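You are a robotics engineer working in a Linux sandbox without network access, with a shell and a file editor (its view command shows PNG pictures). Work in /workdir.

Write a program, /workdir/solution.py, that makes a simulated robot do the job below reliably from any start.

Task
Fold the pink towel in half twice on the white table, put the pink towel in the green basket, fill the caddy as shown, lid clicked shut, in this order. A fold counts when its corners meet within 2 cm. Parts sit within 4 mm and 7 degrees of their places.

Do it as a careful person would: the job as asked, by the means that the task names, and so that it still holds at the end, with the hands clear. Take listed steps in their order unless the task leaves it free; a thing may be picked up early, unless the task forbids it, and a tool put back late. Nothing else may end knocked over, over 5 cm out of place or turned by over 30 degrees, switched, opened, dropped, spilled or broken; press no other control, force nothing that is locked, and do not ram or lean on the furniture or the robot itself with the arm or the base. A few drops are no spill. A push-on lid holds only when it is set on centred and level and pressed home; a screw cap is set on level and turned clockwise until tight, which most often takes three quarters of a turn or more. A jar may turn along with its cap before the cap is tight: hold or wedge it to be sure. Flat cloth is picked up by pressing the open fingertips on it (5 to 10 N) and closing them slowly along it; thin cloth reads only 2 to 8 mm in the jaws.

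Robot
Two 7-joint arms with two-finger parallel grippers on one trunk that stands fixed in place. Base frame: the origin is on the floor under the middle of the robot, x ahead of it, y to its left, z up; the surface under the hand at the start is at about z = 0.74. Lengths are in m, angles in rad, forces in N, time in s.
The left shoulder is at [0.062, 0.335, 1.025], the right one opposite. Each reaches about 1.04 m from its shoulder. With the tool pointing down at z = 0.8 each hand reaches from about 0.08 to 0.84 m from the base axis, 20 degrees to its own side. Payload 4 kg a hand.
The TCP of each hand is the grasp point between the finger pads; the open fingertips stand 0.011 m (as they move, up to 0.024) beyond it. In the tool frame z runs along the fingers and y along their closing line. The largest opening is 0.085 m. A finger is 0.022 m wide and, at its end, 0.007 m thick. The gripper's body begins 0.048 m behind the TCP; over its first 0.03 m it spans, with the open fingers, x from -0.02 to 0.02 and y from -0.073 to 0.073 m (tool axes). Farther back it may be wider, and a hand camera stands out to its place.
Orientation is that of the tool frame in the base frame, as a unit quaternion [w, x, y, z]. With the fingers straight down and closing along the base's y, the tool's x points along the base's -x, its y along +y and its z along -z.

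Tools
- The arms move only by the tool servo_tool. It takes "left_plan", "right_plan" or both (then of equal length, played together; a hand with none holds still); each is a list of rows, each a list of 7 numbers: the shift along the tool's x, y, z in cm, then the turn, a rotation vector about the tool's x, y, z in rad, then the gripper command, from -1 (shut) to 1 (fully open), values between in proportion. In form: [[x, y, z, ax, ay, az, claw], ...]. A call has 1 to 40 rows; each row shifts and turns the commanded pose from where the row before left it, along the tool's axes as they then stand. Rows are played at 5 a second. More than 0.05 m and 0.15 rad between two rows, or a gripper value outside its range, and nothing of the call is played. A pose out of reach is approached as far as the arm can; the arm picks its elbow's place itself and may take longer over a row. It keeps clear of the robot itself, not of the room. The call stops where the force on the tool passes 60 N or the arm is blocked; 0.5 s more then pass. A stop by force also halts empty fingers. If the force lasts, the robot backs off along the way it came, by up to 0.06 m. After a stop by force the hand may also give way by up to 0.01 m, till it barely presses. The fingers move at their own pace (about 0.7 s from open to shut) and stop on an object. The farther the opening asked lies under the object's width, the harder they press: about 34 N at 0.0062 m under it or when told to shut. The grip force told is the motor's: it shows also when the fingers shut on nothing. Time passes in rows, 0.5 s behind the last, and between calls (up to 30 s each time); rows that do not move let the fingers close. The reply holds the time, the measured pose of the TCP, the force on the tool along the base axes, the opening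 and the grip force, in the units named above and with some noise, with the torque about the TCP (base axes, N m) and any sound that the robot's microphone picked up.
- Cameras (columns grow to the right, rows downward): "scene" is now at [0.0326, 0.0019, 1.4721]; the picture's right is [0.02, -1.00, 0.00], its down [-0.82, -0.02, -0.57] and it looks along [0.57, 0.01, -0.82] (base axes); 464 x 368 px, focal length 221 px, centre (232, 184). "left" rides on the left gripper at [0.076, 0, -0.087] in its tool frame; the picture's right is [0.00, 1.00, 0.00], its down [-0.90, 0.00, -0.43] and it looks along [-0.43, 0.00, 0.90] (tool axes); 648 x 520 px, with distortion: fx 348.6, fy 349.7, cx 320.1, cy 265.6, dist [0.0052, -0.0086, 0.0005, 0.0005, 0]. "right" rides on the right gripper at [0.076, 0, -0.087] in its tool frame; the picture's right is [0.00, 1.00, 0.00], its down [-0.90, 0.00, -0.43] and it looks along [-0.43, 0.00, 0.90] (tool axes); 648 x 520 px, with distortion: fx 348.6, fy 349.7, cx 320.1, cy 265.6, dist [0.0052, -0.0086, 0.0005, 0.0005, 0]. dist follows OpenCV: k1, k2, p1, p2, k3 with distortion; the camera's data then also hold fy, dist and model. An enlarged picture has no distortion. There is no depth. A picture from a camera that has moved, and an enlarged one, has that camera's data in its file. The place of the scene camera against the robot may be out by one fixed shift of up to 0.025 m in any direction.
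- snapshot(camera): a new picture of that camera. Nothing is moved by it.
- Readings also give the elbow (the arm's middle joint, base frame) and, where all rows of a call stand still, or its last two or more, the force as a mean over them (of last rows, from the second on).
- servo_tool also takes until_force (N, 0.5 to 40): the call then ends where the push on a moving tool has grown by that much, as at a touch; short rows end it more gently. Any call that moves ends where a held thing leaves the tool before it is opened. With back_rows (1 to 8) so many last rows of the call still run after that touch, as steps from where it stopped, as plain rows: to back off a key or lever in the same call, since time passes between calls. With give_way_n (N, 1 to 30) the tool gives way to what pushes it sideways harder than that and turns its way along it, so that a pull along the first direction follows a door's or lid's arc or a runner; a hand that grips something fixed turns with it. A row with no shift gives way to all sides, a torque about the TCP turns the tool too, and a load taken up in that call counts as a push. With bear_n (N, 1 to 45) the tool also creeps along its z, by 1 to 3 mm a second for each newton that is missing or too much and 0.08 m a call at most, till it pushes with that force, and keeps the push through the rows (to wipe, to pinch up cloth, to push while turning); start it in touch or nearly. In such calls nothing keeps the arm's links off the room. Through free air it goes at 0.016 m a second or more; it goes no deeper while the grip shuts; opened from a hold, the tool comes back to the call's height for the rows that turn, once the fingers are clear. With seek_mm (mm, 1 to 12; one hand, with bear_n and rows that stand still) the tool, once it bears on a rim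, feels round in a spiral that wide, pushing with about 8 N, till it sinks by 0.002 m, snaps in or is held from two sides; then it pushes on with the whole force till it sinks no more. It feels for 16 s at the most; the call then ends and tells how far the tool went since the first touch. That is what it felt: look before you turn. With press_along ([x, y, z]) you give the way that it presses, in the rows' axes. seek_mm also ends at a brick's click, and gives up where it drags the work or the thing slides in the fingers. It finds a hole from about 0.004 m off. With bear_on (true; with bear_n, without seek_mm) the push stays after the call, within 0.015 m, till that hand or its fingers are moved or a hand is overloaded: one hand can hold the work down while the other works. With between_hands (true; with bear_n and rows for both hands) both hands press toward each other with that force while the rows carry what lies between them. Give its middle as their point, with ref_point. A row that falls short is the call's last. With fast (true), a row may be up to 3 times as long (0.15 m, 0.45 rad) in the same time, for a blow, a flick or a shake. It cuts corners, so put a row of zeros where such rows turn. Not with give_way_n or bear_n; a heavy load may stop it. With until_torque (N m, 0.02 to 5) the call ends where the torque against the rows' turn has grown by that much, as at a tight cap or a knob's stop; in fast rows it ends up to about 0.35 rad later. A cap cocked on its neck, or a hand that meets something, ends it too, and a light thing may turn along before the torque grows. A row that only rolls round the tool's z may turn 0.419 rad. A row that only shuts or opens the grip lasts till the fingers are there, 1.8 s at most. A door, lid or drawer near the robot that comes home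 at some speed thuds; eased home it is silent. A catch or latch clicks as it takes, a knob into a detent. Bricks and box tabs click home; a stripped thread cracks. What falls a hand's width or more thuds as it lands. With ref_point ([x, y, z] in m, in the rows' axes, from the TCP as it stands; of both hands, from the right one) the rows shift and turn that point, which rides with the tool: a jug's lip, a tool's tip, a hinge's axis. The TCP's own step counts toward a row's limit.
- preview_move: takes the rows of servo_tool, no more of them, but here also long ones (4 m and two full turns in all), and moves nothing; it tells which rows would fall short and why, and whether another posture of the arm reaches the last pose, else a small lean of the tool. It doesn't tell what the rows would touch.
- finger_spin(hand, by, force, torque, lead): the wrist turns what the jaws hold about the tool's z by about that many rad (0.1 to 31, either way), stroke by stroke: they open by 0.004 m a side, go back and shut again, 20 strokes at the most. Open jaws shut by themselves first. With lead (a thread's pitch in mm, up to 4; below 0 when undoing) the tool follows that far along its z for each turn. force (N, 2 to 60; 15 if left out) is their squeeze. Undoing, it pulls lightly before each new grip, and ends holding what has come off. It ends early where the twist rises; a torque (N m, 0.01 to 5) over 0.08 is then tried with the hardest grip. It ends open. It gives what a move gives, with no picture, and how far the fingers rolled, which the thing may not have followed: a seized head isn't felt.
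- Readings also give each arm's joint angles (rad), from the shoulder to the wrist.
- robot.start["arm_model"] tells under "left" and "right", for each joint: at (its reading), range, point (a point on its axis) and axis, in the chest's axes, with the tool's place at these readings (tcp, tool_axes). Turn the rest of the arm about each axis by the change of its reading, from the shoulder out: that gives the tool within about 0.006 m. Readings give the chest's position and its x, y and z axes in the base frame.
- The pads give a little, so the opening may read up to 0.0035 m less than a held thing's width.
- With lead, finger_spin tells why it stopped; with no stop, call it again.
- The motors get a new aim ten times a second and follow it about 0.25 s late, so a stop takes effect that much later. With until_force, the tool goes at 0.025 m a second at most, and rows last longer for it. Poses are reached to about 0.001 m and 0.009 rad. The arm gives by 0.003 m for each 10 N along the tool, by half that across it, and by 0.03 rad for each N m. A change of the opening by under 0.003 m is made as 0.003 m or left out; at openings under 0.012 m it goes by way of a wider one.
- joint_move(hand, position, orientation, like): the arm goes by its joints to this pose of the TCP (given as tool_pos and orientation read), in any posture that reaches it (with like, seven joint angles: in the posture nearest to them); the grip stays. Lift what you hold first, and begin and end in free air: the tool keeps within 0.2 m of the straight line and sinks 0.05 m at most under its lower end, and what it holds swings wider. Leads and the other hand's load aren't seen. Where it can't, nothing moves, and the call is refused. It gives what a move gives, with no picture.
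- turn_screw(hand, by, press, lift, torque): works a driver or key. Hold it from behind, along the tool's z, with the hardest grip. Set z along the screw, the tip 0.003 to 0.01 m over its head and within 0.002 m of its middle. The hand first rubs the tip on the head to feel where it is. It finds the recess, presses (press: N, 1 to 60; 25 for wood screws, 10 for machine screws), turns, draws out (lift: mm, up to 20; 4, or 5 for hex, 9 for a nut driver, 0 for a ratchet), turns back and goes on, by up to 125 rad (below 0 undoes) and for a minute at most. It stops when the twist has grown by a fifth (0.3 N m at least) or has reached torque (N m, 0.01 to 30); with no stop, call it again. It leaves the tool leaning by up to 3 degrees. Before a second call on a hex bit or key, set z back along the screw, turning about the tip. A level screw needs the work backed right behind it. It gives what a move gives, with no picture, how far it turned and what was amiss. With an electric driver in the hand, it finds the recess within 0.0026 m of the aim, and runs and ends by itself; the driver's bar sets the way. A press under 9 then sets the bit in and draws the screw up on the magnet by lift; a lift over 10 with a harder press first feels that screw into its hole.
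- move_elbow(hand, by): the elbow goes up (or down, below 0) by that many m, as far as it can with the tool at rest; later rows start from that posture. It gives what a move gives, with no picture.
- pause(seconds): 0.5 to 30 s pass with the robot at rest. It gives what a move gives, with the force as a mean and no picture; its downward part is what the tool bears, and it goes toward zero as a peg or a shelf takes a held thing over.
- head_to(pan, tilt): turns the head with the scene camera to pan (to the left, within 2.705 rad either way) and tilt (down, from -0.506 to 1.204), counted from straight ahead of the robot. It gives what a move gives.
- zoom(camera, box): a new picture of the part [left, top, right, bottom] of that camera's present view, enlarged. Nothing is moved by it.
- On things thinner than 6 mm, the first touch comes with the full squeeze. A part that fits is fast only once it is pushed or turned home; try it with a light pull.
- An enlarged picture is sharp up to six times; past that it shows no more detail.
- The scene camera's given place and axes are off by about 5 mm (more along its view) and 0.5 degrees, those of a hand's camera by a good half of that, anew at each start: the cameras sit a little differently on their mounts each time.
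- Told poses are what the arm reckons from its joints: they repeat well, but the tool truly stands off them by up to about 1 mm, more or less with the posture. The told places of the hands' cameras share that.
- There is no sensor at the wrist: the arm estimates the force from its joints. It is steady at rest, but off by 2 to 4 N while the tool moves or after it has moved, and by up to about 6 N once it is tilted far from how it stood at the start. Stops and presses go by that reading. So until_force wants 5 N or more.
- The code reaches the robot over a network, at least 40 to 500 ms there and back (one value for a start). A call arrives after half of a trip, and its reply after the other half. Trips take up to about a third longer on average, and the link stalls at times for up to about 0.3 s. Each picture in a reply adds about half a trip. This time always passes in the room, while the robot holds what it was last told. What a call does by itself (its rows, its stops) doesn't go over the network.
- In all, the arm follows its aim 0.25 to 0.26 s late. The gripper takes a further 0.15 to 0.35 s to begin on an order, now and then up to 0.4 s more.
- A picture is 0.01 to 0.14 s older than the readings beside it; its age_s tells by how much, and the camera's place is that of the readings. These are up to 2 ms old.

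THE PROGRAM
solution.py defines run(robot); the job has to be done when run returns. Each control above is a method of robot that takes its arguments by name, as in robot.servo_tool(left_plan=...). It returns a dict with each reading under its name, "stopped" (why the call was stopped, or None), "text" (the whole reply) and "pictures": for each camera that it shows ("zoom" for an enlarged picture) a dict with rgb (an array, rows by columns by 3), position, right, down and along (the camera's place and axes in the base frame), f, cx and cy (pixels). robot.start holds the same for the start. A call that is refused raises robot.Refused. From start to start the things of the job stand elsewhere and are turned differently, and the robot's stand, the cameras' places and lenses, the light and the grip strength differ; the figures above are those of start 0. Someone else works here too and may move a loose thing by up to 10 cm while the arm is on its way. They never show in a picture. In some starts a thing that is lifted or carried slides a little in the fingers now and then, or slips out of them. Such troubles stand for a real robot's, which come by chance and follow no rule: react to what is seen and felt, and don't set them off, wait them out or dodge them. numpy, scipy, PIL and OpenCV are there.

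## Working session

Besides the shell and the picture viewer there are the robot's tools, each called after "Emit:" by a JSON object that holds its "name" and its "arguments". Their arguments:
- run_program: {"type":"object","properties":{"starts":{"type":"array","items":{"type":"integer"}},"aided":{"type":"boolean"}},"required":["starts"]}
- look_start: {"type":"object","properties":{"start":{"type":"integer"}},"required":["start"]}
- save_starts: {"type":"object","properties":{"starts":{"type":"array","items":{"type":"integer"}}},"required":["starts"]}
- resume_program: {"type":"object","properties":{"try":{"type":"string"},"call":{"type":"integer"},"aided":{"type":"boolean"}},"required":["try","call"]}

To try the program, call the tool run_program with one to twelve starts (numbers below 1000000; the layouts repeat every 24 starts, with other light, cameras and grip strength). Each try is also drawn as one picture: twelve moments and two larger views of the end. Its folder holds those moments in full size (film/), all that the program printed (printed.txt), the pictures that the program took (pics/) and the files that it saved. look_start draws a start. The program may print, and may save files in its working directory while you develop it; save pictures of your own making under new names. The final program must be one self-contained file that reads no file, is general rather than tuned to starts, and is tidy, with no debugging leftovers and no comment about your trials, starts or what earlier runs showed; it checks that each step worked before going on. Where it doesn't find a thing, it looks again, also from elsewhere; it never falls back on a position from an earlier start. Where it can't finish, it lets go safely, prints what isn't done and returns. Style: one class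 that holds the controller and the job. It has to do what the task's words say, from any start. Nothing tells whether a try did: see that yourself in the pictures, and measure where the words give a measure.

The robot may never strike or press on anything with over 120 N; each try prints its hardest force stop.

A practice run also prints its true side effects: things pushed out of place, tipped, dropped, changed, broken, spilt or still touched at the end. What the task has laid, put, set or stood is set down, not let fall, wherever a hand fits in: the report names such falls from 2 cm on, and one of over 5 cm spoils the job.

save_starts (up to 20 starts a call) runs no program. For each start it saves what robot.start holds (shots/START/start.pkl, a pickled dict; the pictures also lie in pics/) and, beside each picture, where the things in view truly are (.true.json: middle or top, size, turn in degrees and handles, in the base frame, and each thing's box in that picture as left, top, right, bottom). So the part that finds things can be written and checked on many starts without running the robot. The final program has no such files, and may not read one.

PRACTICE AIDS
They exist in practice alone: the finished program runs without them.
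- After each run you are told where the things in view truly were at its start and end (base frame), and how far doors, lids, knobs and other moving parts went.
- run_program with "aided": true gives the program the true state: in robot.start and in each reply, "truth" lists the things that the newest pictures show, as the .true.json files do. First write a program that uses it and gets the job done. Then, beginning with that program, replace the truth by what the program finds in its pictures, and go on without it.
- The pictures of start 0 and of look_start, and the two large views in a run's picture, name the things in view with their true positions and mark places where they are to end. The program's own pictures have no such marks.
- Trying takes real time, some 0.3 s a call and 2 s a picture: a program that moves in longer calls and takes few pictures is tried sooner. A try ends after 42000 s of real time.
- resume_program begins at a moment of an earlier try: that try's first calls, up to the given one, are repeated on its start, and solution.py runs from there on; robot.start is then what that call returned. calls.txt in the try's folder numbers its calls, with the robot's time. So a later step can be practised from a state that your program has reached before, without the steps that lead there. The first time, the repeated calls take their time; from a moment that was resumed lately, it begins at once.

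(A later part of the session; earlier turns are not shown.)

Emit:
{"name": "run_program", "arguments": {"starts": [1,2,7,8,13,17,21,22], "aided": true}}

```text
start 1: the program crashed; ended at 0 s after 0 calls; force stops 0; side effects: none; picture: runs/035_start1/film.png
truly, at the start (base frame, m): pink towel middle [0.495, 0.018, 0.767], its own corners [[0.517, 0.057, 0.743], [0.428, 0.078, 0.743], [0.444, -0.128, 0.743], [0.584, 0.009, 0.8]], 38% lying open; white table top [0.73, -0.31, 0.74], turned -90.0 degrees; green basket top [0.479, 0.34, 0.744], turned -94.0 degrees; wash caddy middle [0.582, -0.064, 0.758], turned -56.0 degrees; blue soap dish middle [0.448, -0.282, 0.754], turned -103.0 degrees; yellow soap middle [0.423, -0.392, 0.757], turned -103.0 degrees; red tooth mug middle [0.645, -0.296, 0.788], turned 26.0 degrees; toothpaste tube middle [0.569, -0.382, 0.806], turned 164.0 degrees; wooden comb middle [0.568, -0.426, 0.819], turned -103.0 degrees; orange toothbrush middle [0.617, -0.453, 0.833], turned -103.0 degrees; soap dish lid middle [0.536, -0.302, 0.755], turned -103.0 degrees; grey toiletries tray middle [0.529, -0.356, 0.762], turned -103.0 degrees; green basket middle [0.479, 0.34, 0.76], turned -94.0 degrees
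truly, at the end (base frame, m): pink towel middle [0.495, 0.018, 0.767], its own corners [[0.517, 0.057, 0.743], [0.428, 0.078, 0.743], [0.444, -0.128, 0.743], [0.584, 0.009, 0.8]], 38% lying open; white table top [0.73, -0.31, 0.74], turned -90.0 degrees; green basket top [0.479, 0.34, 0.744], turned -94.0 degrees; wash caddy middle [0.582, -0.064, 0.758], turned -56.0 degrees; blue soap dish middle [0.448, -0.282, 0.754], turned -103.0 degrees; yellow soap middle [0.423, -0.392, 0.757], turned -103.0 degrees; red tooth mug middle [0.645, -0.296, 0.788], turned 26.0 degrees; toothpaste tube middle [0.569, -0.382, 0.806], turned 164.0 degrees; wooden comb middle [0.568, -0.426, 0.819], turned -103.0 degrees; orange toothbrush middle [0.617, -0.453, 0.833], turned -103.0 degrees; soap dish lid middle [0.536, -0.302, 0.755], turned -103.0 degrees; grey toiletries tray middle [0.529, -0.356, 0.762], turned -103.0 degrees; green basket middle [0.479, 0.34, 0.76], turned -94.0 degrees
Traceback (most recent call last):
  File "solution.py", line 1000
    raise RuntimeError("the towel could not be lifted")self, hint=None):
                                                                      ^
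SyntaxError: unmatched ')'

start 2: the program crashed; ended at 0 s after 0 calls; force stops 0; side effects: none; picture: runs/035_start2/film.png
truly, at the start (base frame, m): pink towel middle [0.428, 0.13, 0.759], its own corners [[0.46, 0.133, 0.743], [0.369, 0.223, 0.746], [0.366, -0.005, 0.743], [0.529, 0.11, 0.754]], 36% lying open; white table top [0.68, -0.21, 0.74], turned -90.0 degrees; green basket top [0.424, 0.423, 0.744], turned -99.0 degrees; wash caddy middle [0.575, 0.121, 0.758], turned 108.0 degrees; blue soap dish middle [0.354, -0.225, 0.754], turned -86.0 degrees; yellow soap middle [0.362, -0.337, 0.757], turned -86.0 degrees; red tooth mug middle [0.557, -0.218, 0.788], turned -50.0 degrees; toothpaste tube middle [0.573, -0.073, 0.802], turned 82.0 degrees; wooden comb middle [0.51, -0.33, 0.819], turned -86.0 degrees; orange toothbrush middle [0.565, -0.341, 0.833], turned -86.0 degrees; soap dish lid middle [0.45, -0.239, 0.755], turned -166.0 degrees; grey toiletries tray middle [0.453, -0.273, 0.762], turned -86.0 degrees; green basket middle [0.424, 0.423, 0.76], turned -99.0 degrees
truly, at the end (base frame, m): pink towel middle [0.428, 0.13, 0.759], its own corners [[0.46, 0.133, 0.743], [0.369, 0.223, 0.746], [0.366, -0.005, 0.743], [0.529, 0.11, 0.754]], 36% lying open; white table top [0.68, -0.21, 0.74], turned -90.0 degrees; green basket top [0.424, 0.423, 0.744], turned -99.0 degrees; wash caddy middle [0.575, 0.121, 0.758], turned 108.0 degrees; blue soap dish middle [0.354, -0.225, 0.754], turned -86.0 degrees; yellow soap middle [0.362, -0.337, 0.757], turned -86.0 degrees; red tooth mug middle [0.557, -0.218, 0.788], turned -50.0 degrees; toothpaste tube middle [0.573, -0.073, 0.802], turned 82.0 degrees; wooden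 comb middle [0.51, -0.33, 0.819], turned -86.0 degrees; orange toothbrush middle [0.565, -0.341, 0.833], turned -86.0 degrees; soap dish lid middle [0.45, -0.239, 0.755], turned -166.0 degrees; grey toiletries tray middle [0.453, -0.273, 0.762], turned -86.0 degrees; green basket middle [0.424, 0.423, 0.76], turned -99.0 degrees
Traceback (most recent call last):
  File "solution.py", line 1000
    raise RuntimeError("the towel could not be lifted")self, hint=None):
                                                                      ^
SyntaxError: unmatched ')'

start 7: the program crashed; ended at 0 s after 0 calls; force stops 0; side effects: none; picture: runs/035_start7/film.png
truly, at the start (base frame, m): pink towel middle [0.388, 0.041, 0.76], its own corners [[0.419, 0.046, 0.743], [0.33, 0.132, 0.746], [0.309, -0.09, 0.743], [0.497, -0.002, 0.78]], 37% lying open; white table top [0.68, -0.31, 0.74], turned -90.0 degrees; green basket top [0.416, 0.31, 0.744], turned -90.0 degrees; wash caddy middle [0.552, -0.029, 0.758], turned 25.0 degrees; blue soap dish middle [0.375, -0.265, 0.754], turned -90.0 degrees; yellow soap middle [0.375, -0.378, 0.757], turned -90.0 degrees; red tooth mug middle [0.508, -0.17, 0.784], turned 90.0 degrees; toothpaste tube middle [0.598, -0.304, 0.806], turned -127.0 degrees; wooden comb middle [0.524, -0.38, 0.819], turned -90.0 degrees; orange toothbrush middle [0.578, -0.395, 0.833], turned -90.0 degrees; soap dish lid middle [0.503, -0.28, 0.755], turned -58.0 degrees; grey toiletries tray middle [0.47, -0.32, 0.762], turned -90.0 degrees; green basket middle [0.416, 0.31, 0.76], turned -90.0 degrees; wash caddy leaflet middle [0.845, -0.039, 0.873], turned -89.0 degrees
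truly, at the end (base frame, m): pink towel middle [0.388, 0.041, 0.76], its own corners [[0.419, 0.046, 0.743], [0.33, 0.132, 0.746], [0.309, -0.09, 0.743], [0.497, -0.002, 0.78]], 37% lying open; white table top [0.68, -0.31, 0.74], turned -90.0 degrees; green basket top [0.416, 0.31, 0.744], turned -90.0 degrees; wash caddy middle [0.552, -0.029, 0.758], turned 25.0 degrees; blue soap dish middle [0.375, -0.265, 0.754], turned -90.0 degrees; yellow soap middle [0.375, -0.378, 0.757], turned -90.0 degrees; red tooth mug middle [0.508, -0.17, 0.784], turned 90.0 degrees; toothpaste tube middle [0.598, -0.304, 0.806], turned -127.0 degrees; wooden comb middle [0.524, -0.38, 0.819], turned -90.0 degrees; orange toothbrush middle [0.578, -0.395, 0.833], turned -90.0 degrees; soap dish lid middle [0.503, -0.28, 0.755], turned -58.0 degrees; grey toiletries tray middle [0.47, -0.32, 0.762], turned -90.0 degrees; green basket middle [0.416, 0.31, 0.76], turned -90.0 degrees; wash caddy leaflet middle [0.845, -0.039, 0.873], turned -89.0 degrees
Traceback (most recent call last):
  File "solution.py", line 1000
    raise RuntimeError("the towel could not be lifted")self, hint=None):
                                                                      ^
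SyntaxError: unmatched ')'

start 8: the program crashed; ended at 0 s after 0 calls; force stops 0; side effects: none; picture: runs/035_start8/film.png
truly, at the start (base frame, m): pink towel middle [0.6, -0.011, 0.763], its own corners [[0.637, -0.004, 0.743], [0.524, 0.063, 0.746], [0.547, -0.153, 0.773], [0.712, -0.018, 0.749]], 35% lying open; white table top [0.78, -0.31, 0.74], turned -90.0 degrees; green basket top [0.522, 0.251, 0.744], turned -90.0 degrees; wash caddy middle [0.65, -0.106, 0.758], turned 11.0 degrees; blue soap dish middle [0.487, -0.288, 0.754], turned -99.0 degrees; yellow soap middle [0.47, -0.4, 0.757], turned -99.0 degrees; red tooth mug middle [0.67, -0.316, 0.788], turned -99.0 degrees; toothpaste tube middle [0.695, -0.406, 0.806], turned -43.0 degrees; wooden comb middle [0.616, -0.424, 0.819], turned -99.0 degrees; orange toothbrush middle [0.667, -0.448, 0.833], turned -99.0 degrees; soap dish lid middle [0.576, -0.302, 0.755], turned -99.0 degrees; grey toiletries tray middle [0.573, -0.357, 0.762], turned -99.0 degrees; green basket middle [0.522, 0.251, 0.76], turned -90.0 degrees
truly, at the end (base frame, m): pink towel middle [0.6, -0.011, 0.763], its own corners [[0.637, -0.004, 0.743], [0.524, 0.063, 0.746], [0.547, -0.153, 0.773], [0.712, -0.018, 0.749]], 35% lying open; white table top [0.78, -0.31, 0.74], turned -90.0 degrees; green basket top [0.522, 0.251, 0.744], turned -90.0 degrees; wash caddy middle [0.65, -0.106, 0.758], turned 11.0 degrees; blue soap dish middle [0.487, -0.288, 0.754], turned -99.0 degrees; yellow soap middle [0.47, -0.4, 0.757], turned -99.0 degrees; red tooth mug middle [0.67, -0.316, 0.788], turned -99.0 degrees; toothpaste tube middle [0.695, -0.406, 0.806], turned -43.0 degrees;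 wooden comb middle [0.616, -0.424, 0.819], turned -99.0 degrees; orange toothbrush middle [0.667, -0.448, 0.833], turned -99.0 degrees; soap dish lid middle [0.576, -0.302, 0.755], turned -99.0 degrees; grey toiletries tray middle [0.573, -0.357, 0.762], turned -99.0 degrees; green basket middle [0.522, 0.251, 0.76], turned -90.0 degrees
Traceback (most recent call last):
  File "solution.py", line 1000
    raise RuntimeError("the towel could not be lifted")self, hint=None):
                                                                      ^
SyntaxError: unmatched ')'

start 13: the program crashed; ended at 0 s after 0 calls; force stops 0; side effects: none; picture: runs/035_start13/film.png
truly, at the start (base frame, m): pink towel middle [0.516, 0.106, 0.757], its own corners [[0.563, 0.118, 0.743], [0.461, 0.211, 0.747], [0.444, -0.026, 0.743], [0.638, 0.015, 0.744]], 43% lying open; white table top [0.78, -0.21, 0.74], turned -90.0 degrees; green basket top [0.516, 0.428, 0.744], turned -83.0 degrees; wash caddy middle [0.703, 0.089, 0.758], turned 96.0 degrees; blue soap dish middle [0.489, -0.194, 0.754], turned -87.0 degrees; yellow soap middle [0.494, -0.306, 0.757], turned -87.0 degrees; red tooth mug middle [0.687, -0.166, 0.788], turned -19.0 degrees; toothpaste tube middle [0.637, -0.078, 0.802], turned -3.0 degrees; wooden comb middle [0.643, -0.301, 0.819], turned -87.0 degrees; orange toothbrush middle [0.697, -0.314, 0.833], turned -87.0 degrees; soap dish lid middle [0.579, -0.189, 0.755], turned -87.0 degrees; green basket middle [0.516, 0.428, 0.76], turned -83.0 degrees; grey toiletries tray middle [0.586, -0.244, 0.762], turned -87.0 degrees
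truly, at the end (base frame, m): pink towel middle [0.516, 0.106, 0.757], its own corners [[0.563, 0.118, 0.743], [0.461, 0.211, 0.747], [0.444, -0.026, 0.743], [0.638, 0.015, 0.744]], 43% lying open; white table top [0.78, -0.21, 0.74], turned -90.0 degrees; green basket top [0.516, 0.428, 0.744], turned -83.0 degrees; wash caddy middle [0.703, 0.089, 0.758], turned 96.0 degrees; blue soap dish middle [0.489, -0.194, 0.754], turned -87.0 degrees; yellow soap middle [0.494, -0.306, 0.757], turned -87.0 degrees; red tooth mug middle [0.687, -0.166, 0.788], turned -19.0 degrees; toothpaste tube middle [0.637, -0.078, 0.802], turned -3.0 degrees; wooden comb middle [0.643, -0.301, 0.819], turned -87.0 degrees; orange toothbrush middle [0.697, -0.314, 0.833], turned -87.0 degrees; soap dish lid middle [0.579, -0.189, 0.755], turned -87.0 degrees; green basket middle [0.516, 0.428, 0.76], turned -83.0 degrees; grey toiletries tray middle [0.586, -0.244, 0.762], turned -87.0 degrees
Traceback (most recent call last):
  File "solution.py", line 1000
    raise RuntimeError("the towel could not be lifted")self, hint=None):
                                                                      ^
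SyntaxError: unmatched ')'

start 17: the program crashed; ended at 0 s after 0 calls; force stops 0; side effects: none; picture: runs/035_start17/film.png
truly, at the start (base frame, m): pink towel middle [0.439, 0.3, 0.766], its own corners [[0.467, 0.307, 0.743], [0.375, 0.383, 0.743], [0.346, 0.163, 0.743], [0.566, 0.212, 0.771]], 44% lying open; white table top [0.68, -0.01, 0.74], turned -90.0 degrees; green basket top [0.41, 0.602, 0.744], turned -91.0 degrees; wash caddy middle [0.53, 0.271, 0.758], turned 7.0 degrees; blue soap dish middle [0.379, 0.006, 0.754], turned -85.0 degrees; yellow soap middle [0.389, -0.107, 0.757], turned -85.0 degrees; red tooth mug middle [0.598, -0.033, 0.788], turned 126.0 degrees; toothpaste tube middle [0.469, 0.131, 0.802], turned -131.0 degrees; wooden comb middle [0.537, -0.096, 0.819], turned -85.0 degrees; orange toothbrush middle [0.592, -0.107, 0.833], turned -85.0 degrees; soap dish lid middle [0.469, 0.013, 0.755], turned -85.0 degrees; green basket middle [0.41, 0.602, 0.76], turned -91.0 degrees; grey toiletries tray middle [0.479, -0.041, 0.762], turned -85.0 degrees
truly, at the end (base frame, m): pink towel middle [0.439, 0.3, 0.766], its own corners [[0.467, 0.307, 0.743], [0.375, 0.383, 0.743], [0.346, 0.163, 0.743], [0.566, 0.212, 0.771]], 44% lying open; white table top [0.68, -0.01, 0.74], turned -90.0 degrees; green basket top [0.41, 0.602, 0.744], turned -91.0 degrees; wash caddy middle [0.53, 0.271, 0.758], turned 7.0 degrees; blue soap dish middle [0.379, 0.006, 0.754], turned -85.0 degrees; yellow soap middle [0.389, -0.107, 0.757], turned -85.0 degrees; red tooth mug middle [0.598, -0.033, 0.788], turned 126.0 degrees; toothpaste tube middle [0.469, 0.131, 0.802], turned -131.0 degrees; wooden comb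 middle [0.537, -0.096, 0.819], turned -85.0 degrees; orange toothbrush middle [0.592, -0.107, 0.833], turned -85.0 degrees; soap dish lid middle [0.469, 0.013, 0.755], turned -85.0 degrees; green basket middle [0.41, 0.602, 0.76], turned -91.0 degrees; grey toiletries tray middle [0.479, -0.041, 0.762], turned -85.0 degrees
Traceback (most recent call last):
  File "solution.py", line 1000
    raise RuntimeError("the towel could not be lifted")self, hint=None):
                                                                      ^
SyntaxError: unmatched ')'

start 21: the program crashed; ended at 0 s after 0 calls; force stops 0; side effects: none; picture: runs/035_start21/film.png
truly, at the start (base frame, m): pink towel middle [0.563, -0.029, 0.757], its own corners [[0.592, -0.018, 0.743], [0.5, 0.065, 0.744], [0.497, -0.156, 0.743], [0.674, -0.138, 0.745]], 43% lying open; white table top [0.78, -0.31, 0.74], turned -90.0 degrees; green basket top [0.527, 0.315, 0.744], turned -82.0 degrees; wash caddy middle [0.687, 0.014, 0.758], turned 101.0 degrees; blue soap dish middle [0.465, -0.299, 0.754], turned -89.0 degrees; yellow soap middle [0.466, -0.412, 0.757], turned -89.0 degrees; red tooth mug middle [0.679, -0.319, 0.788], turned 158.0 degrees; toothpaste tube middle [0.52, -0.183, 0.802], turned 123.0 degrees; wooden comb middle [0.614, -0.412, 0.819], turned -89.0 degrees; orange toothbrush middle [0.668, -0.427, 0.833], turned -89.0 degrees; soap dish lid middle [0.578, -0.326, 0.755], turned 76.0 degrees; green basket middle [0.527, 0.315, 0.76], turned -82.0 degrees; grey toiletries tray middle [0.56, -0.353, 0.762], turned -89.0 degrees
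truly, at the end (base frame, m): pink towel middle [0.563, -0.029, 0.757], its own corners [[0.592, -0.018, 0.743], [0.5, 0.065, 0.744], [0.497, -0.156, 0.743], [0.674, -0.138, 0.745]], 43% lying open; white table top [0.78, -0.31, 0.74], turned -90.0 degrees; green basket top [0.527, 0.315, 0.744], turned -82.0 degrees; wash caddy middle [0.687, 0.014, 0.758], turned 101.0 degrees; blue soap dish middle [0.465, -0.299, 0.754], turned -89.0 degrees; yellow soap middle [0.466, -0.412, 0.757], turned -89.0 degrees; red tooth mug middle [0.679, -0.319, 0.788], turned 158.0 degrees; toothpaste tube middle [0.52, -0.183, 0.802], turned 123.0 degrees; wooden comb middle [0.614, -0.412, 0.819], turned -89.0 degrees; orange toothbrush middle [0.668, -0.427, 0.833], turned -89.0 degrees; soap dish lid middle [0.578, -0.326, 0.755], turned 76.0 degrees; green basket middle [0.527, 0.315, 0.76], turned -82.0 degrees; grey toiletries tray middle [0.56, -0.353, 0.762], turned -89.0 degrees
Traceback (most recent call last):
  File "solution.py", line 1000
    raise RuntimeError("the towel could not be lifted")self, hint=None):
                                                                      ^
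SyntaxError: unmatched ')'

start 22: the program crashed; ended at 0 s after 0 calls; force stops 0; side effects: none; picture: runs/035_start22/film.png
truly, at the start (base frame, m): pink towel middle [0.535, -0.004, 0.758], its own corners [[0.581, 0.002, 0.743], [0.486, 0.101, 0.748], [0.425, -0.138, 0.743], [0.638, -0.078, 0.785]], 44% lying open; white table top [0.78, -0.31, 0.74], turned -90.0 degrees; green basket top [0.53, 0.296, 0.744], turned -88.0 degrees; wash caddy middle [0.66, -0.008, 0.758], turned 106.0 degrees; blue soap dish middle [0.479, -0.304, 0.754], turned -92.0 degrees; yellow soap middle [0.476, -0.417, 0.757], turned -92.0 degrees; red tooth mug middle [0.691, -0.344, 0.788], turned 68.0 degrees; toothpaste tube middle [0.543, -0.452, 0.806], turned -146.0 degrees; wooden comb middle [0.624, -0.423, 0.819], turned -92.0 degrees; orange toothbrush middle [0.678, -0.44, 0.833], turned -92.0 degrees; soap dish lid middle [0.585, -0.308, 0.755], turned 165.0 degrees; grey toiletries tray middle [0.573, -0.362, 0.762], turned -92.0 degrees; green basket middle [0.53, 0.296, 0.76], turned -88.0 degrees
truly, at the end (base frame, m): pink towel middle [0.535, -0.004, 0.758], its own corners [[0.581, 0.002, 0.743], [0.486, 0.101, 0.748], [0.425, -0.138, 0.743], [0.638, -0.078, 0.785]], 44% lying open; white table top [0.78, -0.31, 0.74], turned -90.0 degrees; green basket top [0.53, 0.296, 0.744], turned -88.0 degrees; wash caddy middle [0.66, -0.008, 0.758], turned 106.0 degrees; blue soap dish middle [0.479, -0.304, 0.754], turned -92.0 degrees; yellow soap middle [0.476, -0.417, 0.757], turned -92.0 degrees; red tooth mug middle [0.691, -0.344, 0.788], turned 68.0 degrees; toothpaste tube middle [0.543, -0.452, 0.806], turned -146.0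 degrees; wooden comb middle [0.624, -0.423, 0.819], turned -92.0 degrees; orange toothbrush middle [0.678, -0.44, 0.833], turned -92.0 degrees; soap dish lid middle [0.585, -0.308, 0.755], turned 165.0 degrees; grey toiletries tray middle [0.573, -0.362, 0.762], turned -92.0 degrees; green basket middle [0.53, 0.296, 0.76], turned -88.0 degrees
Traceback (most recent call last):
  File "solution.py", line 1000
    raise RuntimeError("the towel could not be lifted")self, hint=None):
                                                                      ^
SyntaxError: unmatched ')'
```

```bash
cd /workdir && cat tmp/ed.py && cat src/e_towel.py
```

```text
def sub(f,a,b,n=1):
    p='/workdir/src/'+f if '/' not in f else f; s=open(p).read()
    assert s.count(a)>=1,(f,a)
    assert n!=1 or s.count(a)==1,(f,a,s.count(a))
    open(p,'w').write(s.replace(a,b))
def method(f,name,new):
    import re
    p='/workdir/src/'+f; s=open(p).read()
    m=re.search(r'^( *)def '+name+r'\(',s,re.M); ind=m[1]
    e=re.search(r'^ {0,%d}[^ \n]'%len(ind),s[m.end():],re.M)
    end=m.end()+e.start() if e else len(s)
    tail=s[m.start():end]; trail=tail[len(tail.rstrip('\n')):]
    open(p,'w').write(s[:m.start()]+(new.strip('\n')+trail if new.strip() else '')+s[end:])
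    # ------------------------------------------------------------------ the towel

    def in_lane(self, ahead, aside=0.0):
        return np.array([self.lane.front + ahead, self.lane.middle[1] + aside])

    def see_towel(self, z=CLOTH_Z):
        """The towel's outline and corners in a new picture of the scene camera; it looks further afield if need be."""
        for half in (0.26, 0.5):
            self.view = self.overview(self.lane.middle, half)
            outline, corners = towel_in(self.view, self.lane.middle, half + 0.06, z)
            if outline is not None and area(outline) > 0.008:
                return outline, corners
        raise RuntimeError("the towel is not to be seen")

    def cloth_pose(self, hand, tips, inward, lean=0.15):
        """A waypoint of a hand that holds a corner, from which the cloth runs towards the heading inward."""
        return self.reaching(hand, tips, inward + self.facing[hand], lean * way(inward))

    def edge_poses(self, middle, z, span, inward=0.0, splay=math.pi / 4):
        """Waypoints of both hands with an edge between them, from which the cloth runs towards the heading inward."""
        return {hand: self.cloth_pose(hand, at(middle + SIDE[hand] * span / 2 * across(way(inward)), z),
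                                      inward - SIDE[hand] * max(splay, 0.4 * self.facing[hand])) for hand in HANDS}

    def holds(self, hand):
        return self.opening[hand] == 0 and self.gap(hand) > HELD_GAP

    def carry(self, waypoints, step=0.035):
        """Leads the hands that hold the towel through waypoints, each given by hand, and checks their hold."""
        stop = self.follow({hand: [waypoint[hand] for waypoint in waypoints] for hand in waypoints[0]}, step)
        if not all(self.holds(hand) for hand in waypoints[0]):
            raise RuntimeError("the towel slipped")
        if stop:
            raise RuntimeError(f"the towel could not be carried: {stop}")

    def let_go(self, *hands):
        self.follow({hand: [(self.pose(hand)[0] + 0.002 * UP, None, max(0.04, self.gap(hand)))]
                     for hand in hands}, rest=2)
        self.follow({hand: [(self.pose(hand)[0] + 0.06 * UP, None, None)] for hand in hands}, step=0.025)

    def astride(self, hand, corner, grab, height):
        """A waypoint with the open fingers on both sides of a corner, and where their tips are to meet the table."""
        lean = grab.leans[hand] * corner.inward
        yaw = heading(corner.inward) + self.facing[hand]
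        axes = self.reaching(hand, at(corner.tip + grab.bite * corner.inward, TABLE_Z), yaw, lean, grab.width,
                             corner.inward)[1]
        tilt = axes[:2, 2] @ corner.inward
        tips = at(corner.tip + (grab.bite + 0.03 * max(tilt, 0)) * corner.inward, grab.depth + 0.011 * abs(tilt))
        if height:
            return self.reaching(hand, tips + height * UP, *yaw_and_lean(axes), grab.width)
        return tips - fingertip(grab.width) * axes[:, 2], axes, grab.width

    def seen_anew(self, hand, corner, z):
        """The corner as the hand's own camera shows it."""
        def unlike(other):
            return np.linalg.norm(other.tip - corner.tip) + 0.05 * np.linalg.norm(other.inward - corner.inward)

        found = towel_in(self.picture(hand), corner.tip, 0.17, z)[1]
        if not found or min(map(unlike, found)) > 0.13:
            raise RuntimeError("the towel's corner is gone")
        return min(found, key=unlike)

    def gather(self, hands, width):
        """Shuts the fingers slowly along the table; two hands draw together by what they gather of their edge."""
        starts = {hand: self.pose(hand) for hand in hands}
        openings = [*np.arange(width - 0.005, 0.011, -0.005), 0.0, 0.0, 0.0]
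        paths = {hand: [] for hand in hands}
        for hand, (place, axes) in starts.items():
            closer = 0.008 * unit((starts[OTHER[hand]][0] - place) * [1, 1, 0]) if len(hands) == 2 else np.zeros(3)
            for lagging, opening in zip([width, width] + openings, openings):
                back = (fingertip(lagging) - fingertip(width)) * axes[:, 2] + 1e-4 * len(paths[hand]) * axes[:, 0]
                paths[hand].append((place - back + closer * (1 - opening / width), None, opening))
        self.follow(paths, rest=2)

    def take_corners(self, corners, grab, look=True):
        """Takes a corner of the towel in each of the given hands; gives the corners as the hands saw them."""
        for hand, corner in corners.items():
            place, axes, _ = self.astride(hand, corner, grab, 0.09)
            apart = 0.06 * unit(corner.tip - corners[OTHER[hand]].tip) if len(corners) == 2 else np.zeros(2)
            self.swing(hand, place + at(apart, 0), axes)
        for _ in range(3):
            for _ in range(3):
                self.follow({hand: [self.astride(hand, corner, grab, 0.09)] for hand, corner in corners.items()})
                before = corners
                corners = {hand: self.seen_anew(hand, corner, grab.level) if look else corner
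                           for hand, corner in before.items()}
                if all(np.linalg.norm(corners[hand].tip - before[hand].tip) < 0.03 for hand in corners):
                    break
            self.follow({hand: [self.astride(hand, corner, grab, 0.035)] for hand, corner in corners.items()})
            self.follow({hand: [self.astride(hand, corner, grab, 0)] for hand, corner in corners.items()},
                        step=0.005, until_force=14 if look else 6)
            if all(self.tips(hand)[2] < RIM_Z - 0.01 for hand in corners) or not look:
                self.gather(list(corners), grab.width)
            if all(HELD_GAP < self.gap(hand) < 0.03 for hand in corners):
                self.bite.update({hand: grab.bite for hand in corners})
                return corners
            self.let_go(*corners)
            grab = SimpleNamespace(**{**vars(grab), "bite": grab.bite + 0.004, "width": min(grab.width + 0.008, 0.084)})
        raise RuntimeError("the towel's corner could not be gripped")

    def lift_towel(self, hint=None):
        """Hangs the towel from the left hand, by its flattest corner at the front right or near a hinted place."""
        def doubt(corner):
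            distance = corner.tip.sum() if hint is None else 2 * np.linalg.norm(corner.tip - hint)
            return corner.flaw / 0.0008 + abs(corner.angle - math.pi / 2) / 0.3 + distance / 0.06

        tried = []
        for attempt in range(4):
            self.park(*HANDS)
            outline, corners = self.see_towel()
            corners = [corner for corner in corners if all(math.dist(corner.tip, tip) > 0.03 for tip in tried)]
            try:
                if attempt >= 2 or not corners:
                    return self.lift_anywhere(outline)
                corner, grab = min(corners, key=doubt), SimpleNamespace(**vars(GRABS["first"]))
                tried.append(corner.tip)
                roll = self.roll("left", at(corner.tip, 0.8), tool_axes(heading(corner.inward)))
                self.facing["left"] = math.pi * (abs(roll) > 2.55)
                while grab.bite < 0.05 and (corner.tip + grab.bite * corner.inward)[1] < self.lane.right + 0.02:
                    grab.bite += 0.005
                seen = self.take_corners({"left": corner}, grab)["left"]
                if np.linalg.norm(seen.tip - corner.tip) < 0.04:
                    self.scene_shift += seen.tip - corner.tip
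                return self.hang_aside(outline.mean(0))
            except RuntimeError as setback:
                print("Trying again:", setback)
                self.hands_free()
        raise RuntimeError("the towel could not be lifted")self, hint=None):
        """Hangs the towel from the left hand, by its flattest corner at the front right or near a hinted place."""
        def doubt(corner):
            distance = corner.tip.sum() if hint is None else 2 * np.linalg.norm(corner.tip - hint)
            return corner.flaw / 0.0008 + abs(corner.angle - math.pi / 2) / 0.3 + distance / 0.06

        for attempt in range(4):
            self.park(*HANDS)
            outline, corners = self.see_towel()
            try:
                if attempt == 3 or not corners:
                    return self.lift_anywhere(outline)
                corner, grab = min(corners, key=doubt), SimpleNamespace(**vars(GRABS["first"]))
                roll = self.roll("left", at(corner.tip, 0.8), tool_axes(heading(corner.inward)))
                self.facing["left"] = math.pi * (abs(roll) > 2.55)
                while grab.bite < 0.05 and (corner.tip + grab.bite * corner.inward)[1] < self.lane.right + 0.02:
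                    grab.bite += 0.005
                seen = self.take_corners({"left": corner}, grab)["left"]
                if np.linalg.norm(seen.tip - corner.tip) < 0.04:
                    self.scene_shift += seen.tip - corner.tip
                return self.hang_aside(outline.mean(0))
            except RuntimeError as setback:
                print("Trying again:", setback)
                self.hands_free()
        raise RuntimeError("the towel could not be lifted")

    def lift_anywhere(self, outline):
        """Hangs the towel from the left hand by its top layer, so that all folds drop out."""
        spot = SimpleNamespace(tip=outline.mean(0), inward=way(-math.pi / 2))
        self.facing["left"] = 0.0
        self.take_corners({"left": spot}, GRABS["top"], look=False)
        self.hang_aside(spot.tip)

    def hang_aside(self, middle):
        """Lifts the towel over its middle, and then out of the right hand's way."""
        tips, inward = self.tips("left"), yaw_and_lean(self.pose("left")[1])[0] - self.facing["left"]
        self.carry([{"left": self.cloth_pose("left", place, angle, 0.0)} for place, angle in (
            (at(tips[:2] + 0.3 * (middle - tips[:2]), max(tips[2], 0.87)), inward), (at(middle, 1.08), inward),
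            (at(self.in_lane(0.08, 0.05), 1.19), -math.pi / 2), (at(self.in_lane(0.08, 0.22), 1.19), -math.pi / 2))],
            0.045)

    def trail(self, *path):
        """Drags the hanging towel to the left over the table; gives its outline and its corners from right to left."""
        self.park("right")
        self.carry([{"left": self.cloth_pose("left", at(self.in_lane(0.12, aside), z), -math.pi / 2, 0.0)}
                    for aside, z in ((-0.11, 1.18), *path)], 0.04)
        outline, corners = self.see_towel()
        return outline, sorted(corners, key=lambda corner: corner.tip[1])

    def opposite_corner(self):
        """Lays out the corner opposite the one by which the towel hangs."""
        for _ in range(2):
            corners = self.trail((-0.11, 1.145), (0.0, 1.1), (0.25, 0.93))[1]
            lengths = [np.linalg.norm(at(corner.tip, CLOTH_Z) - self.tips("left")) + self.bite["left"]
                       for corner in corners if corner.angle < 2.0 and corner.tip[1] < self.lane.middle[1] + 0.1]
            if lengths and lengths[0] > max([0.36] + [length + 0.03 for length in lengths[1:]]):
                return corners[0]
            self.hang_aside(self.in_lane(0.12, 0.1))
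        raise RuntimeError("the towel's opposite corner does not lie free")

    def hang_anew(self, same_corner):
        """After a setback, hangs the towel from the left hand again: by the corner that it holds, or by another."""
        def lay_out():
            outline = self.trail((-0.13, 1.11), (0.11, 0.8))[0]
            self.let_go("left")
            return outline[np.argmin(outline[:, 1])]

        same_corner = same_corner and self.holds("left")
        self.follow({"right": [(None, None, 0.04)]}, rest=2)
        self.shift("right", [0.0, -0.05, 0.06], step=0.025)
        self.park("right")
        if self.holds("left"):
            self.hang_aside(self.in_lane(0.12))
            if same_corner:
                return
            lay_out()
        else:
            self.let_go("left")
        for _ in range(3):
            self.park("left")
            outline = self.see_towel()[0]
            self.lift_anywhere(outline)
            tip = lay_out()
            if math.dist(tip, self.tips("left")[:2]) > 0.17:
                break
        self.lift_towel(tip)self, same_corner):
        """After a setback, hangs the towel from the left hand again: by what that holds, or by another corner."""
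        self.let_go("right")
        self.park("right")
        if self.holds("left"):
            self.hang_aside(self.in_lane(0.12))
            if same_corner:
                return
        else:
            self.let_go("left")
            self.park("left")
            self.lift_anywhere(self.see_towel()[0])
        outline = self.trail((-0.13, 1.11), (0.17, 0.8))[0]
        self.let_go("left")
        self.lift_towel(outline[np.argmin(outline[:, 1])])

    def spread_out(self, opposite):
        """From the towel hanging by one corner, by way of a triangle, to the towel lying open."""
        self.facing["right"] = 0.0
        self.take_corners({"right": opposite}, GRABS["single"])
        span = np.linalg.norm(TOWEL) - sum(self.bite.values()) - 0.004
        self.carry([self.edge_poses(self.in_lane(ahead, span / 2 - 0.15), z, share * span, splay=math.pi / 2)
                    for ahead, z, share in ((0.11, 0.88, 0.82), (0.08, 0.99, 0.9), (-0.01, 0.975, 1), (0.01, 0.94, 1),
                                            (0.24, 0.8, 1), (0.26, 0.79, 1))])
        hand, corner = self.upper_corner()
        self.let_go(hand)
        self.facing[hand] = 0.0
        self.take_corners({hand: corner}, GRABS["single"])
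        self.hang_and_lay()
        self.carry([self.edge_poses((self.tips("left") + self.tips("right"))[:2] / 2 + [0.015, 0], 0.79, self.span())])
        self.let_go(*HANDS)

    def upper_corner(self):
        """The free corner of the triangle's upper flap, and the hand at the end of its long edge."""
        found = []
        for corner, hand in itertools.product(self.see_towel()[1], HANDS):
            edge = self.tips(hand)[:2] - corner.tip
            lengths = [np.linalg.norm(self.tips(end)[:2] - corner.tip) + self.bite[end] for end in (hand, OTHER[hand])]
            if np.abs(lengths - TOWEL + 0.015).sum() < 0.07:
                found.append((crease(self.view, corner.tip + 0.35 * edge, corner.tip + 0.65 * edge), hand, corner))
        if not found:
            raise RuntimeError("the towel did not open into a triangle")
        return max(found, key=lambda candidate: candidate[0])[1:]

    def span(self):
        """How far apart the hands are when a short edge is straight between them."""
        return TOWEL[1] - 0.72 * sum(self.bite.values()) - 0.008

    def hang_and_lay(self):
        """Lifts the towel by the short edge between the hands and lays it down till it lies flat and free."""
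        aside = 0.0
        for _ in range(3):
            left, right = (self.tips(hand)[:2] for hand in HANDS)
            middle, inward = (left + right) / 2, heading(left - right) - math.pi / 2
            start = min(np.linalg.norm(left - right), self.span())
            self.carry([self.edge_poses(middle + 0.02 * way(inward), 0.83, start, inward),
                        self.edge_poses((middle + self.in_lane(0.15)) / 2, 0.96, start, inward / 2)]
                       + [self.edge_poses(self.in_lane(ahead, aside), z, self.span())
                          for ahead, z in ((0.12, 1.11), (-0.03, 1.11), (-0.02, 1.07), (0.285, 0.835))])
            left, right = self.near_corners()
            if left is not None and (left.tip[0] + right.tip[0]) / 2 < self.in_lane(0.085)[0]:
                spare = self.lane.left - LANE_MARGINS[0] - left.tip[1], right.tip[1] - self.lane.right - LANE_MARGINS[1]
                if min(spare) > 0:
                    return
                aside += np.clip((spare[0] - spare[1]) / 2, min(spare) - 0.015, 0.015 - min(spare))
        raise RuntimeError("the towel does not come to lie flat and free")

    def near_corners(self):
        """The left and the right corner of the short edge that lies towards the robot, if it lies flat."""
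        corners = self.see_towel()[1]
        left, right = (min((corner for corner in corners if abs(corner.angle - math.pi / 2) < 0.35
                            and corner.inward @ way(-SIDE[hand] * math.pi / 4) > 0.8),
                           key=lambda corner: corner.tip[0], default=None) for hand in HANDS)
        if left is None or right is None or abs(math.dist(left.tip, right.tip) - TOWEL[1]) > 0.02:
            return None, None
        return left, right

    def first_fold(self):
        """Lifts the open towel by its near corners, lays it down again and folds these onto the other two.

        The upper layer goes a little to the left, since it will be the inner one of the second fold and stick out.
        """
        def near_edge():
            corners = self.near_corners()
            if corners[0] is None:
                raise RuntimeError("the towel's near edge does not lie flat")
            return dict(zip(HANDS, corners))

        self.rise(*HANDS)
        corners = near_edge()
        self.facing = {hand: 0.0 for hand in HANDS}
        seen = self.take_corners(corners, GRABS["single"])
        error = np.mean([seen[hand].tip - corners[hand].tip for hand in HANDS], 0)
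        if np.linalg.norm(error) < 0.03:
            self.scene_shift += error
        self.hang_and_lay()
        for path in (((0.16, 0.85, 0.004), (0.08, 0.816, 0.008)), ((FOLD_INSET + 0.02, 0.785, 0.012), (FOLD_INSET, 0.768, 0.014))):
            left, right = (corner.tip for corner in near_edge().values())
            inward, middle = heading(left - right) - math.pi / 2, (left + right) / 2 + FOLD_SKEW * unit(left - right)
            self.carry([self.edge_poses(middle + ahead * way(inward), z, self.span() - slack, inward - 5 * FOLD_SKEW)
                        for ahead, z, slack in path], 0.025)
        self.let_go(*HANDS)

    def folded_shape(self, size, z):
        """The corners of the folded towel, which must be a rectangle of about that size, by side: (ahead, left)."""
        self.park(*HANDS)
        outline, corners = self.see_towel(z)
        middle, found, yaw = bounding_box(outline)
        if np.abs(found - size).max() > 0.025 or area(outline) < 0.85 * found.prod():
            raise RuntimeError("the fold is not even")
        swing = turn([0, 0, yaw])[:2, :2]
        shape = {side: SimpleNamespace(tip=middle + swing @ (found / 2 * side), inward=-swing @ unit(side))
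                 for side in itertools.product((1, -1), repeat=2)}
        for corner in shape.values():
            corner.tip = corner.tip + strayed(corner, corners, 0.025, np.zeros(2))
        return shape

    def second_fold(self):
        """Turns the right half of the once folded towel over, and lets its edge unroll from the opening fingers."""
        def waypoint(hand, along, up, opening=0.0, apart=0.005):
            tips, yaw, lean = starts[hand]
            swing = turn([0, 0, twist])[:2, :2]
            place = tips[:2] - near + along * over - apart * SIDE[hand] * across(over)
            return self.reaching(hand, at(near + slid + swing @ place, tips[2] + up), yaw + twist, swing @ lean, opening)

        shape = self.folded_shape(TOWEL * [0.5, 1], CLOTH_Z + 0.004)
        self.facing = {"left": math.pi, "right": 0.0}
        self.take_corners({hand: shape[SIDE[hand], -1] for hand in HANDS}, GRABS["double"])
        starts = {hand: (self.tips(hand), *yaw_and_lean(self.pose(hand)[1])) for hand in HANDS}
        over = unit(sum(side[1] * corner.tip for side, corner in shape.items()))
        near, far, slid, twist = shape[-1, 1].tip, shape[1, 1].tip, np.zeros(2), 0.0
        self.carry([{hand: waypoint(hand, along, up) for hand in HANDS}
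                    for along, up in ((0.015, 0.03), (0.055, 0.052), (0.1, 0.052))], 0.02)
        corners = self.see_towel(CLOTH_Z + 0.004)[1]
        slid = strayed(shape[-1, 1], corners, 0.05, -0.025 * over)
        twist = wrap(heading(far + strayed(shape[1, 1], corners, 0.05, slid / 3) - near - slid) - heading(far - near))
        end = over @ (near - starts["right"][0][:2]) - UNROLLED_LENGTH
        self.carry([{hand: waypoint(hand, end, 0.03) for hand in HANDS}], 0.02)
        for along, up, opening in ((0.001, 0.03, 0.014), (0.02, 0.03, 0.016), (0.04, 0.035, 0.022), (0.06, 0.045, 0.03)):
            self.follow({hand: [waypoint(hand, end + along, up, opening)] for hand in HANDS}, step=0.008, rest=1)
        self.follow({hand: [waypoint(hand, end + 0.06, up, 0.03, apart) for up, apart in ((0.1, 0.005), (0.16, 0.03))]
                     for hand in HANDS}, step=0.02)

    def fold_towel(self):
        """Folds the towel twice; after any setback it is hung up and spread out again."""
        self.lift_towel()
        self.move_caddy()
        same_corner = False
        for attempt in range(8):
            try:
                if attempt:
                    self.hang_anew(same_corner)
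                same_corner = False
                opposite = self.opposite_corner()
                same_corner = attempt % 2 == 0
                self.spread_out(opposite)
                self.first_fold()
                same_corner = False
                self.second_fold()
                return self.folded_shape(TOWEL / 2 + [0, 0.015], CLOTH_Z + 0.01)
            except RuntimeError as setback:
                print("Starting again with the towel:", setback)
        raise RuntimeError("the towel is not folded")

    def put_in_basket(self, shape):
        """Carries the folded towel by its four corners and lays it into the basket."""
        self.find_basket(self.basket[0])
        middle, _, yaw = self.basket
        self.facing["left"] = 0.0
        corner = self.take_corners({"left": shape[-1, 1]}, GRABS["stack"])["left"]
        tips, inward = self.tips("left")[:2], yaw - math.pi / 4
        end = placed(standing(middle, 0, yaw), [-0.06, 0.048, 0])[:2]
        self.carry([{"left": self.reaching("left", at(place, z), angle, (0.1, 0.0))} for place, z, angle in (
            (tips + 0.02 * corner.inward, 0.8, heading(corner.inward)), (tips + 0.07 * corner.inward, 0.98, inward),
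            (end + 0.17 * way(inward), 0.98, inward), (end + 0.16 * way(inward), 0.93, inward),
            (end + 0.03 * way(inward), 0.8, inward), (end, 0.757, inward))], 0.028)
        self.let_go("left")
```

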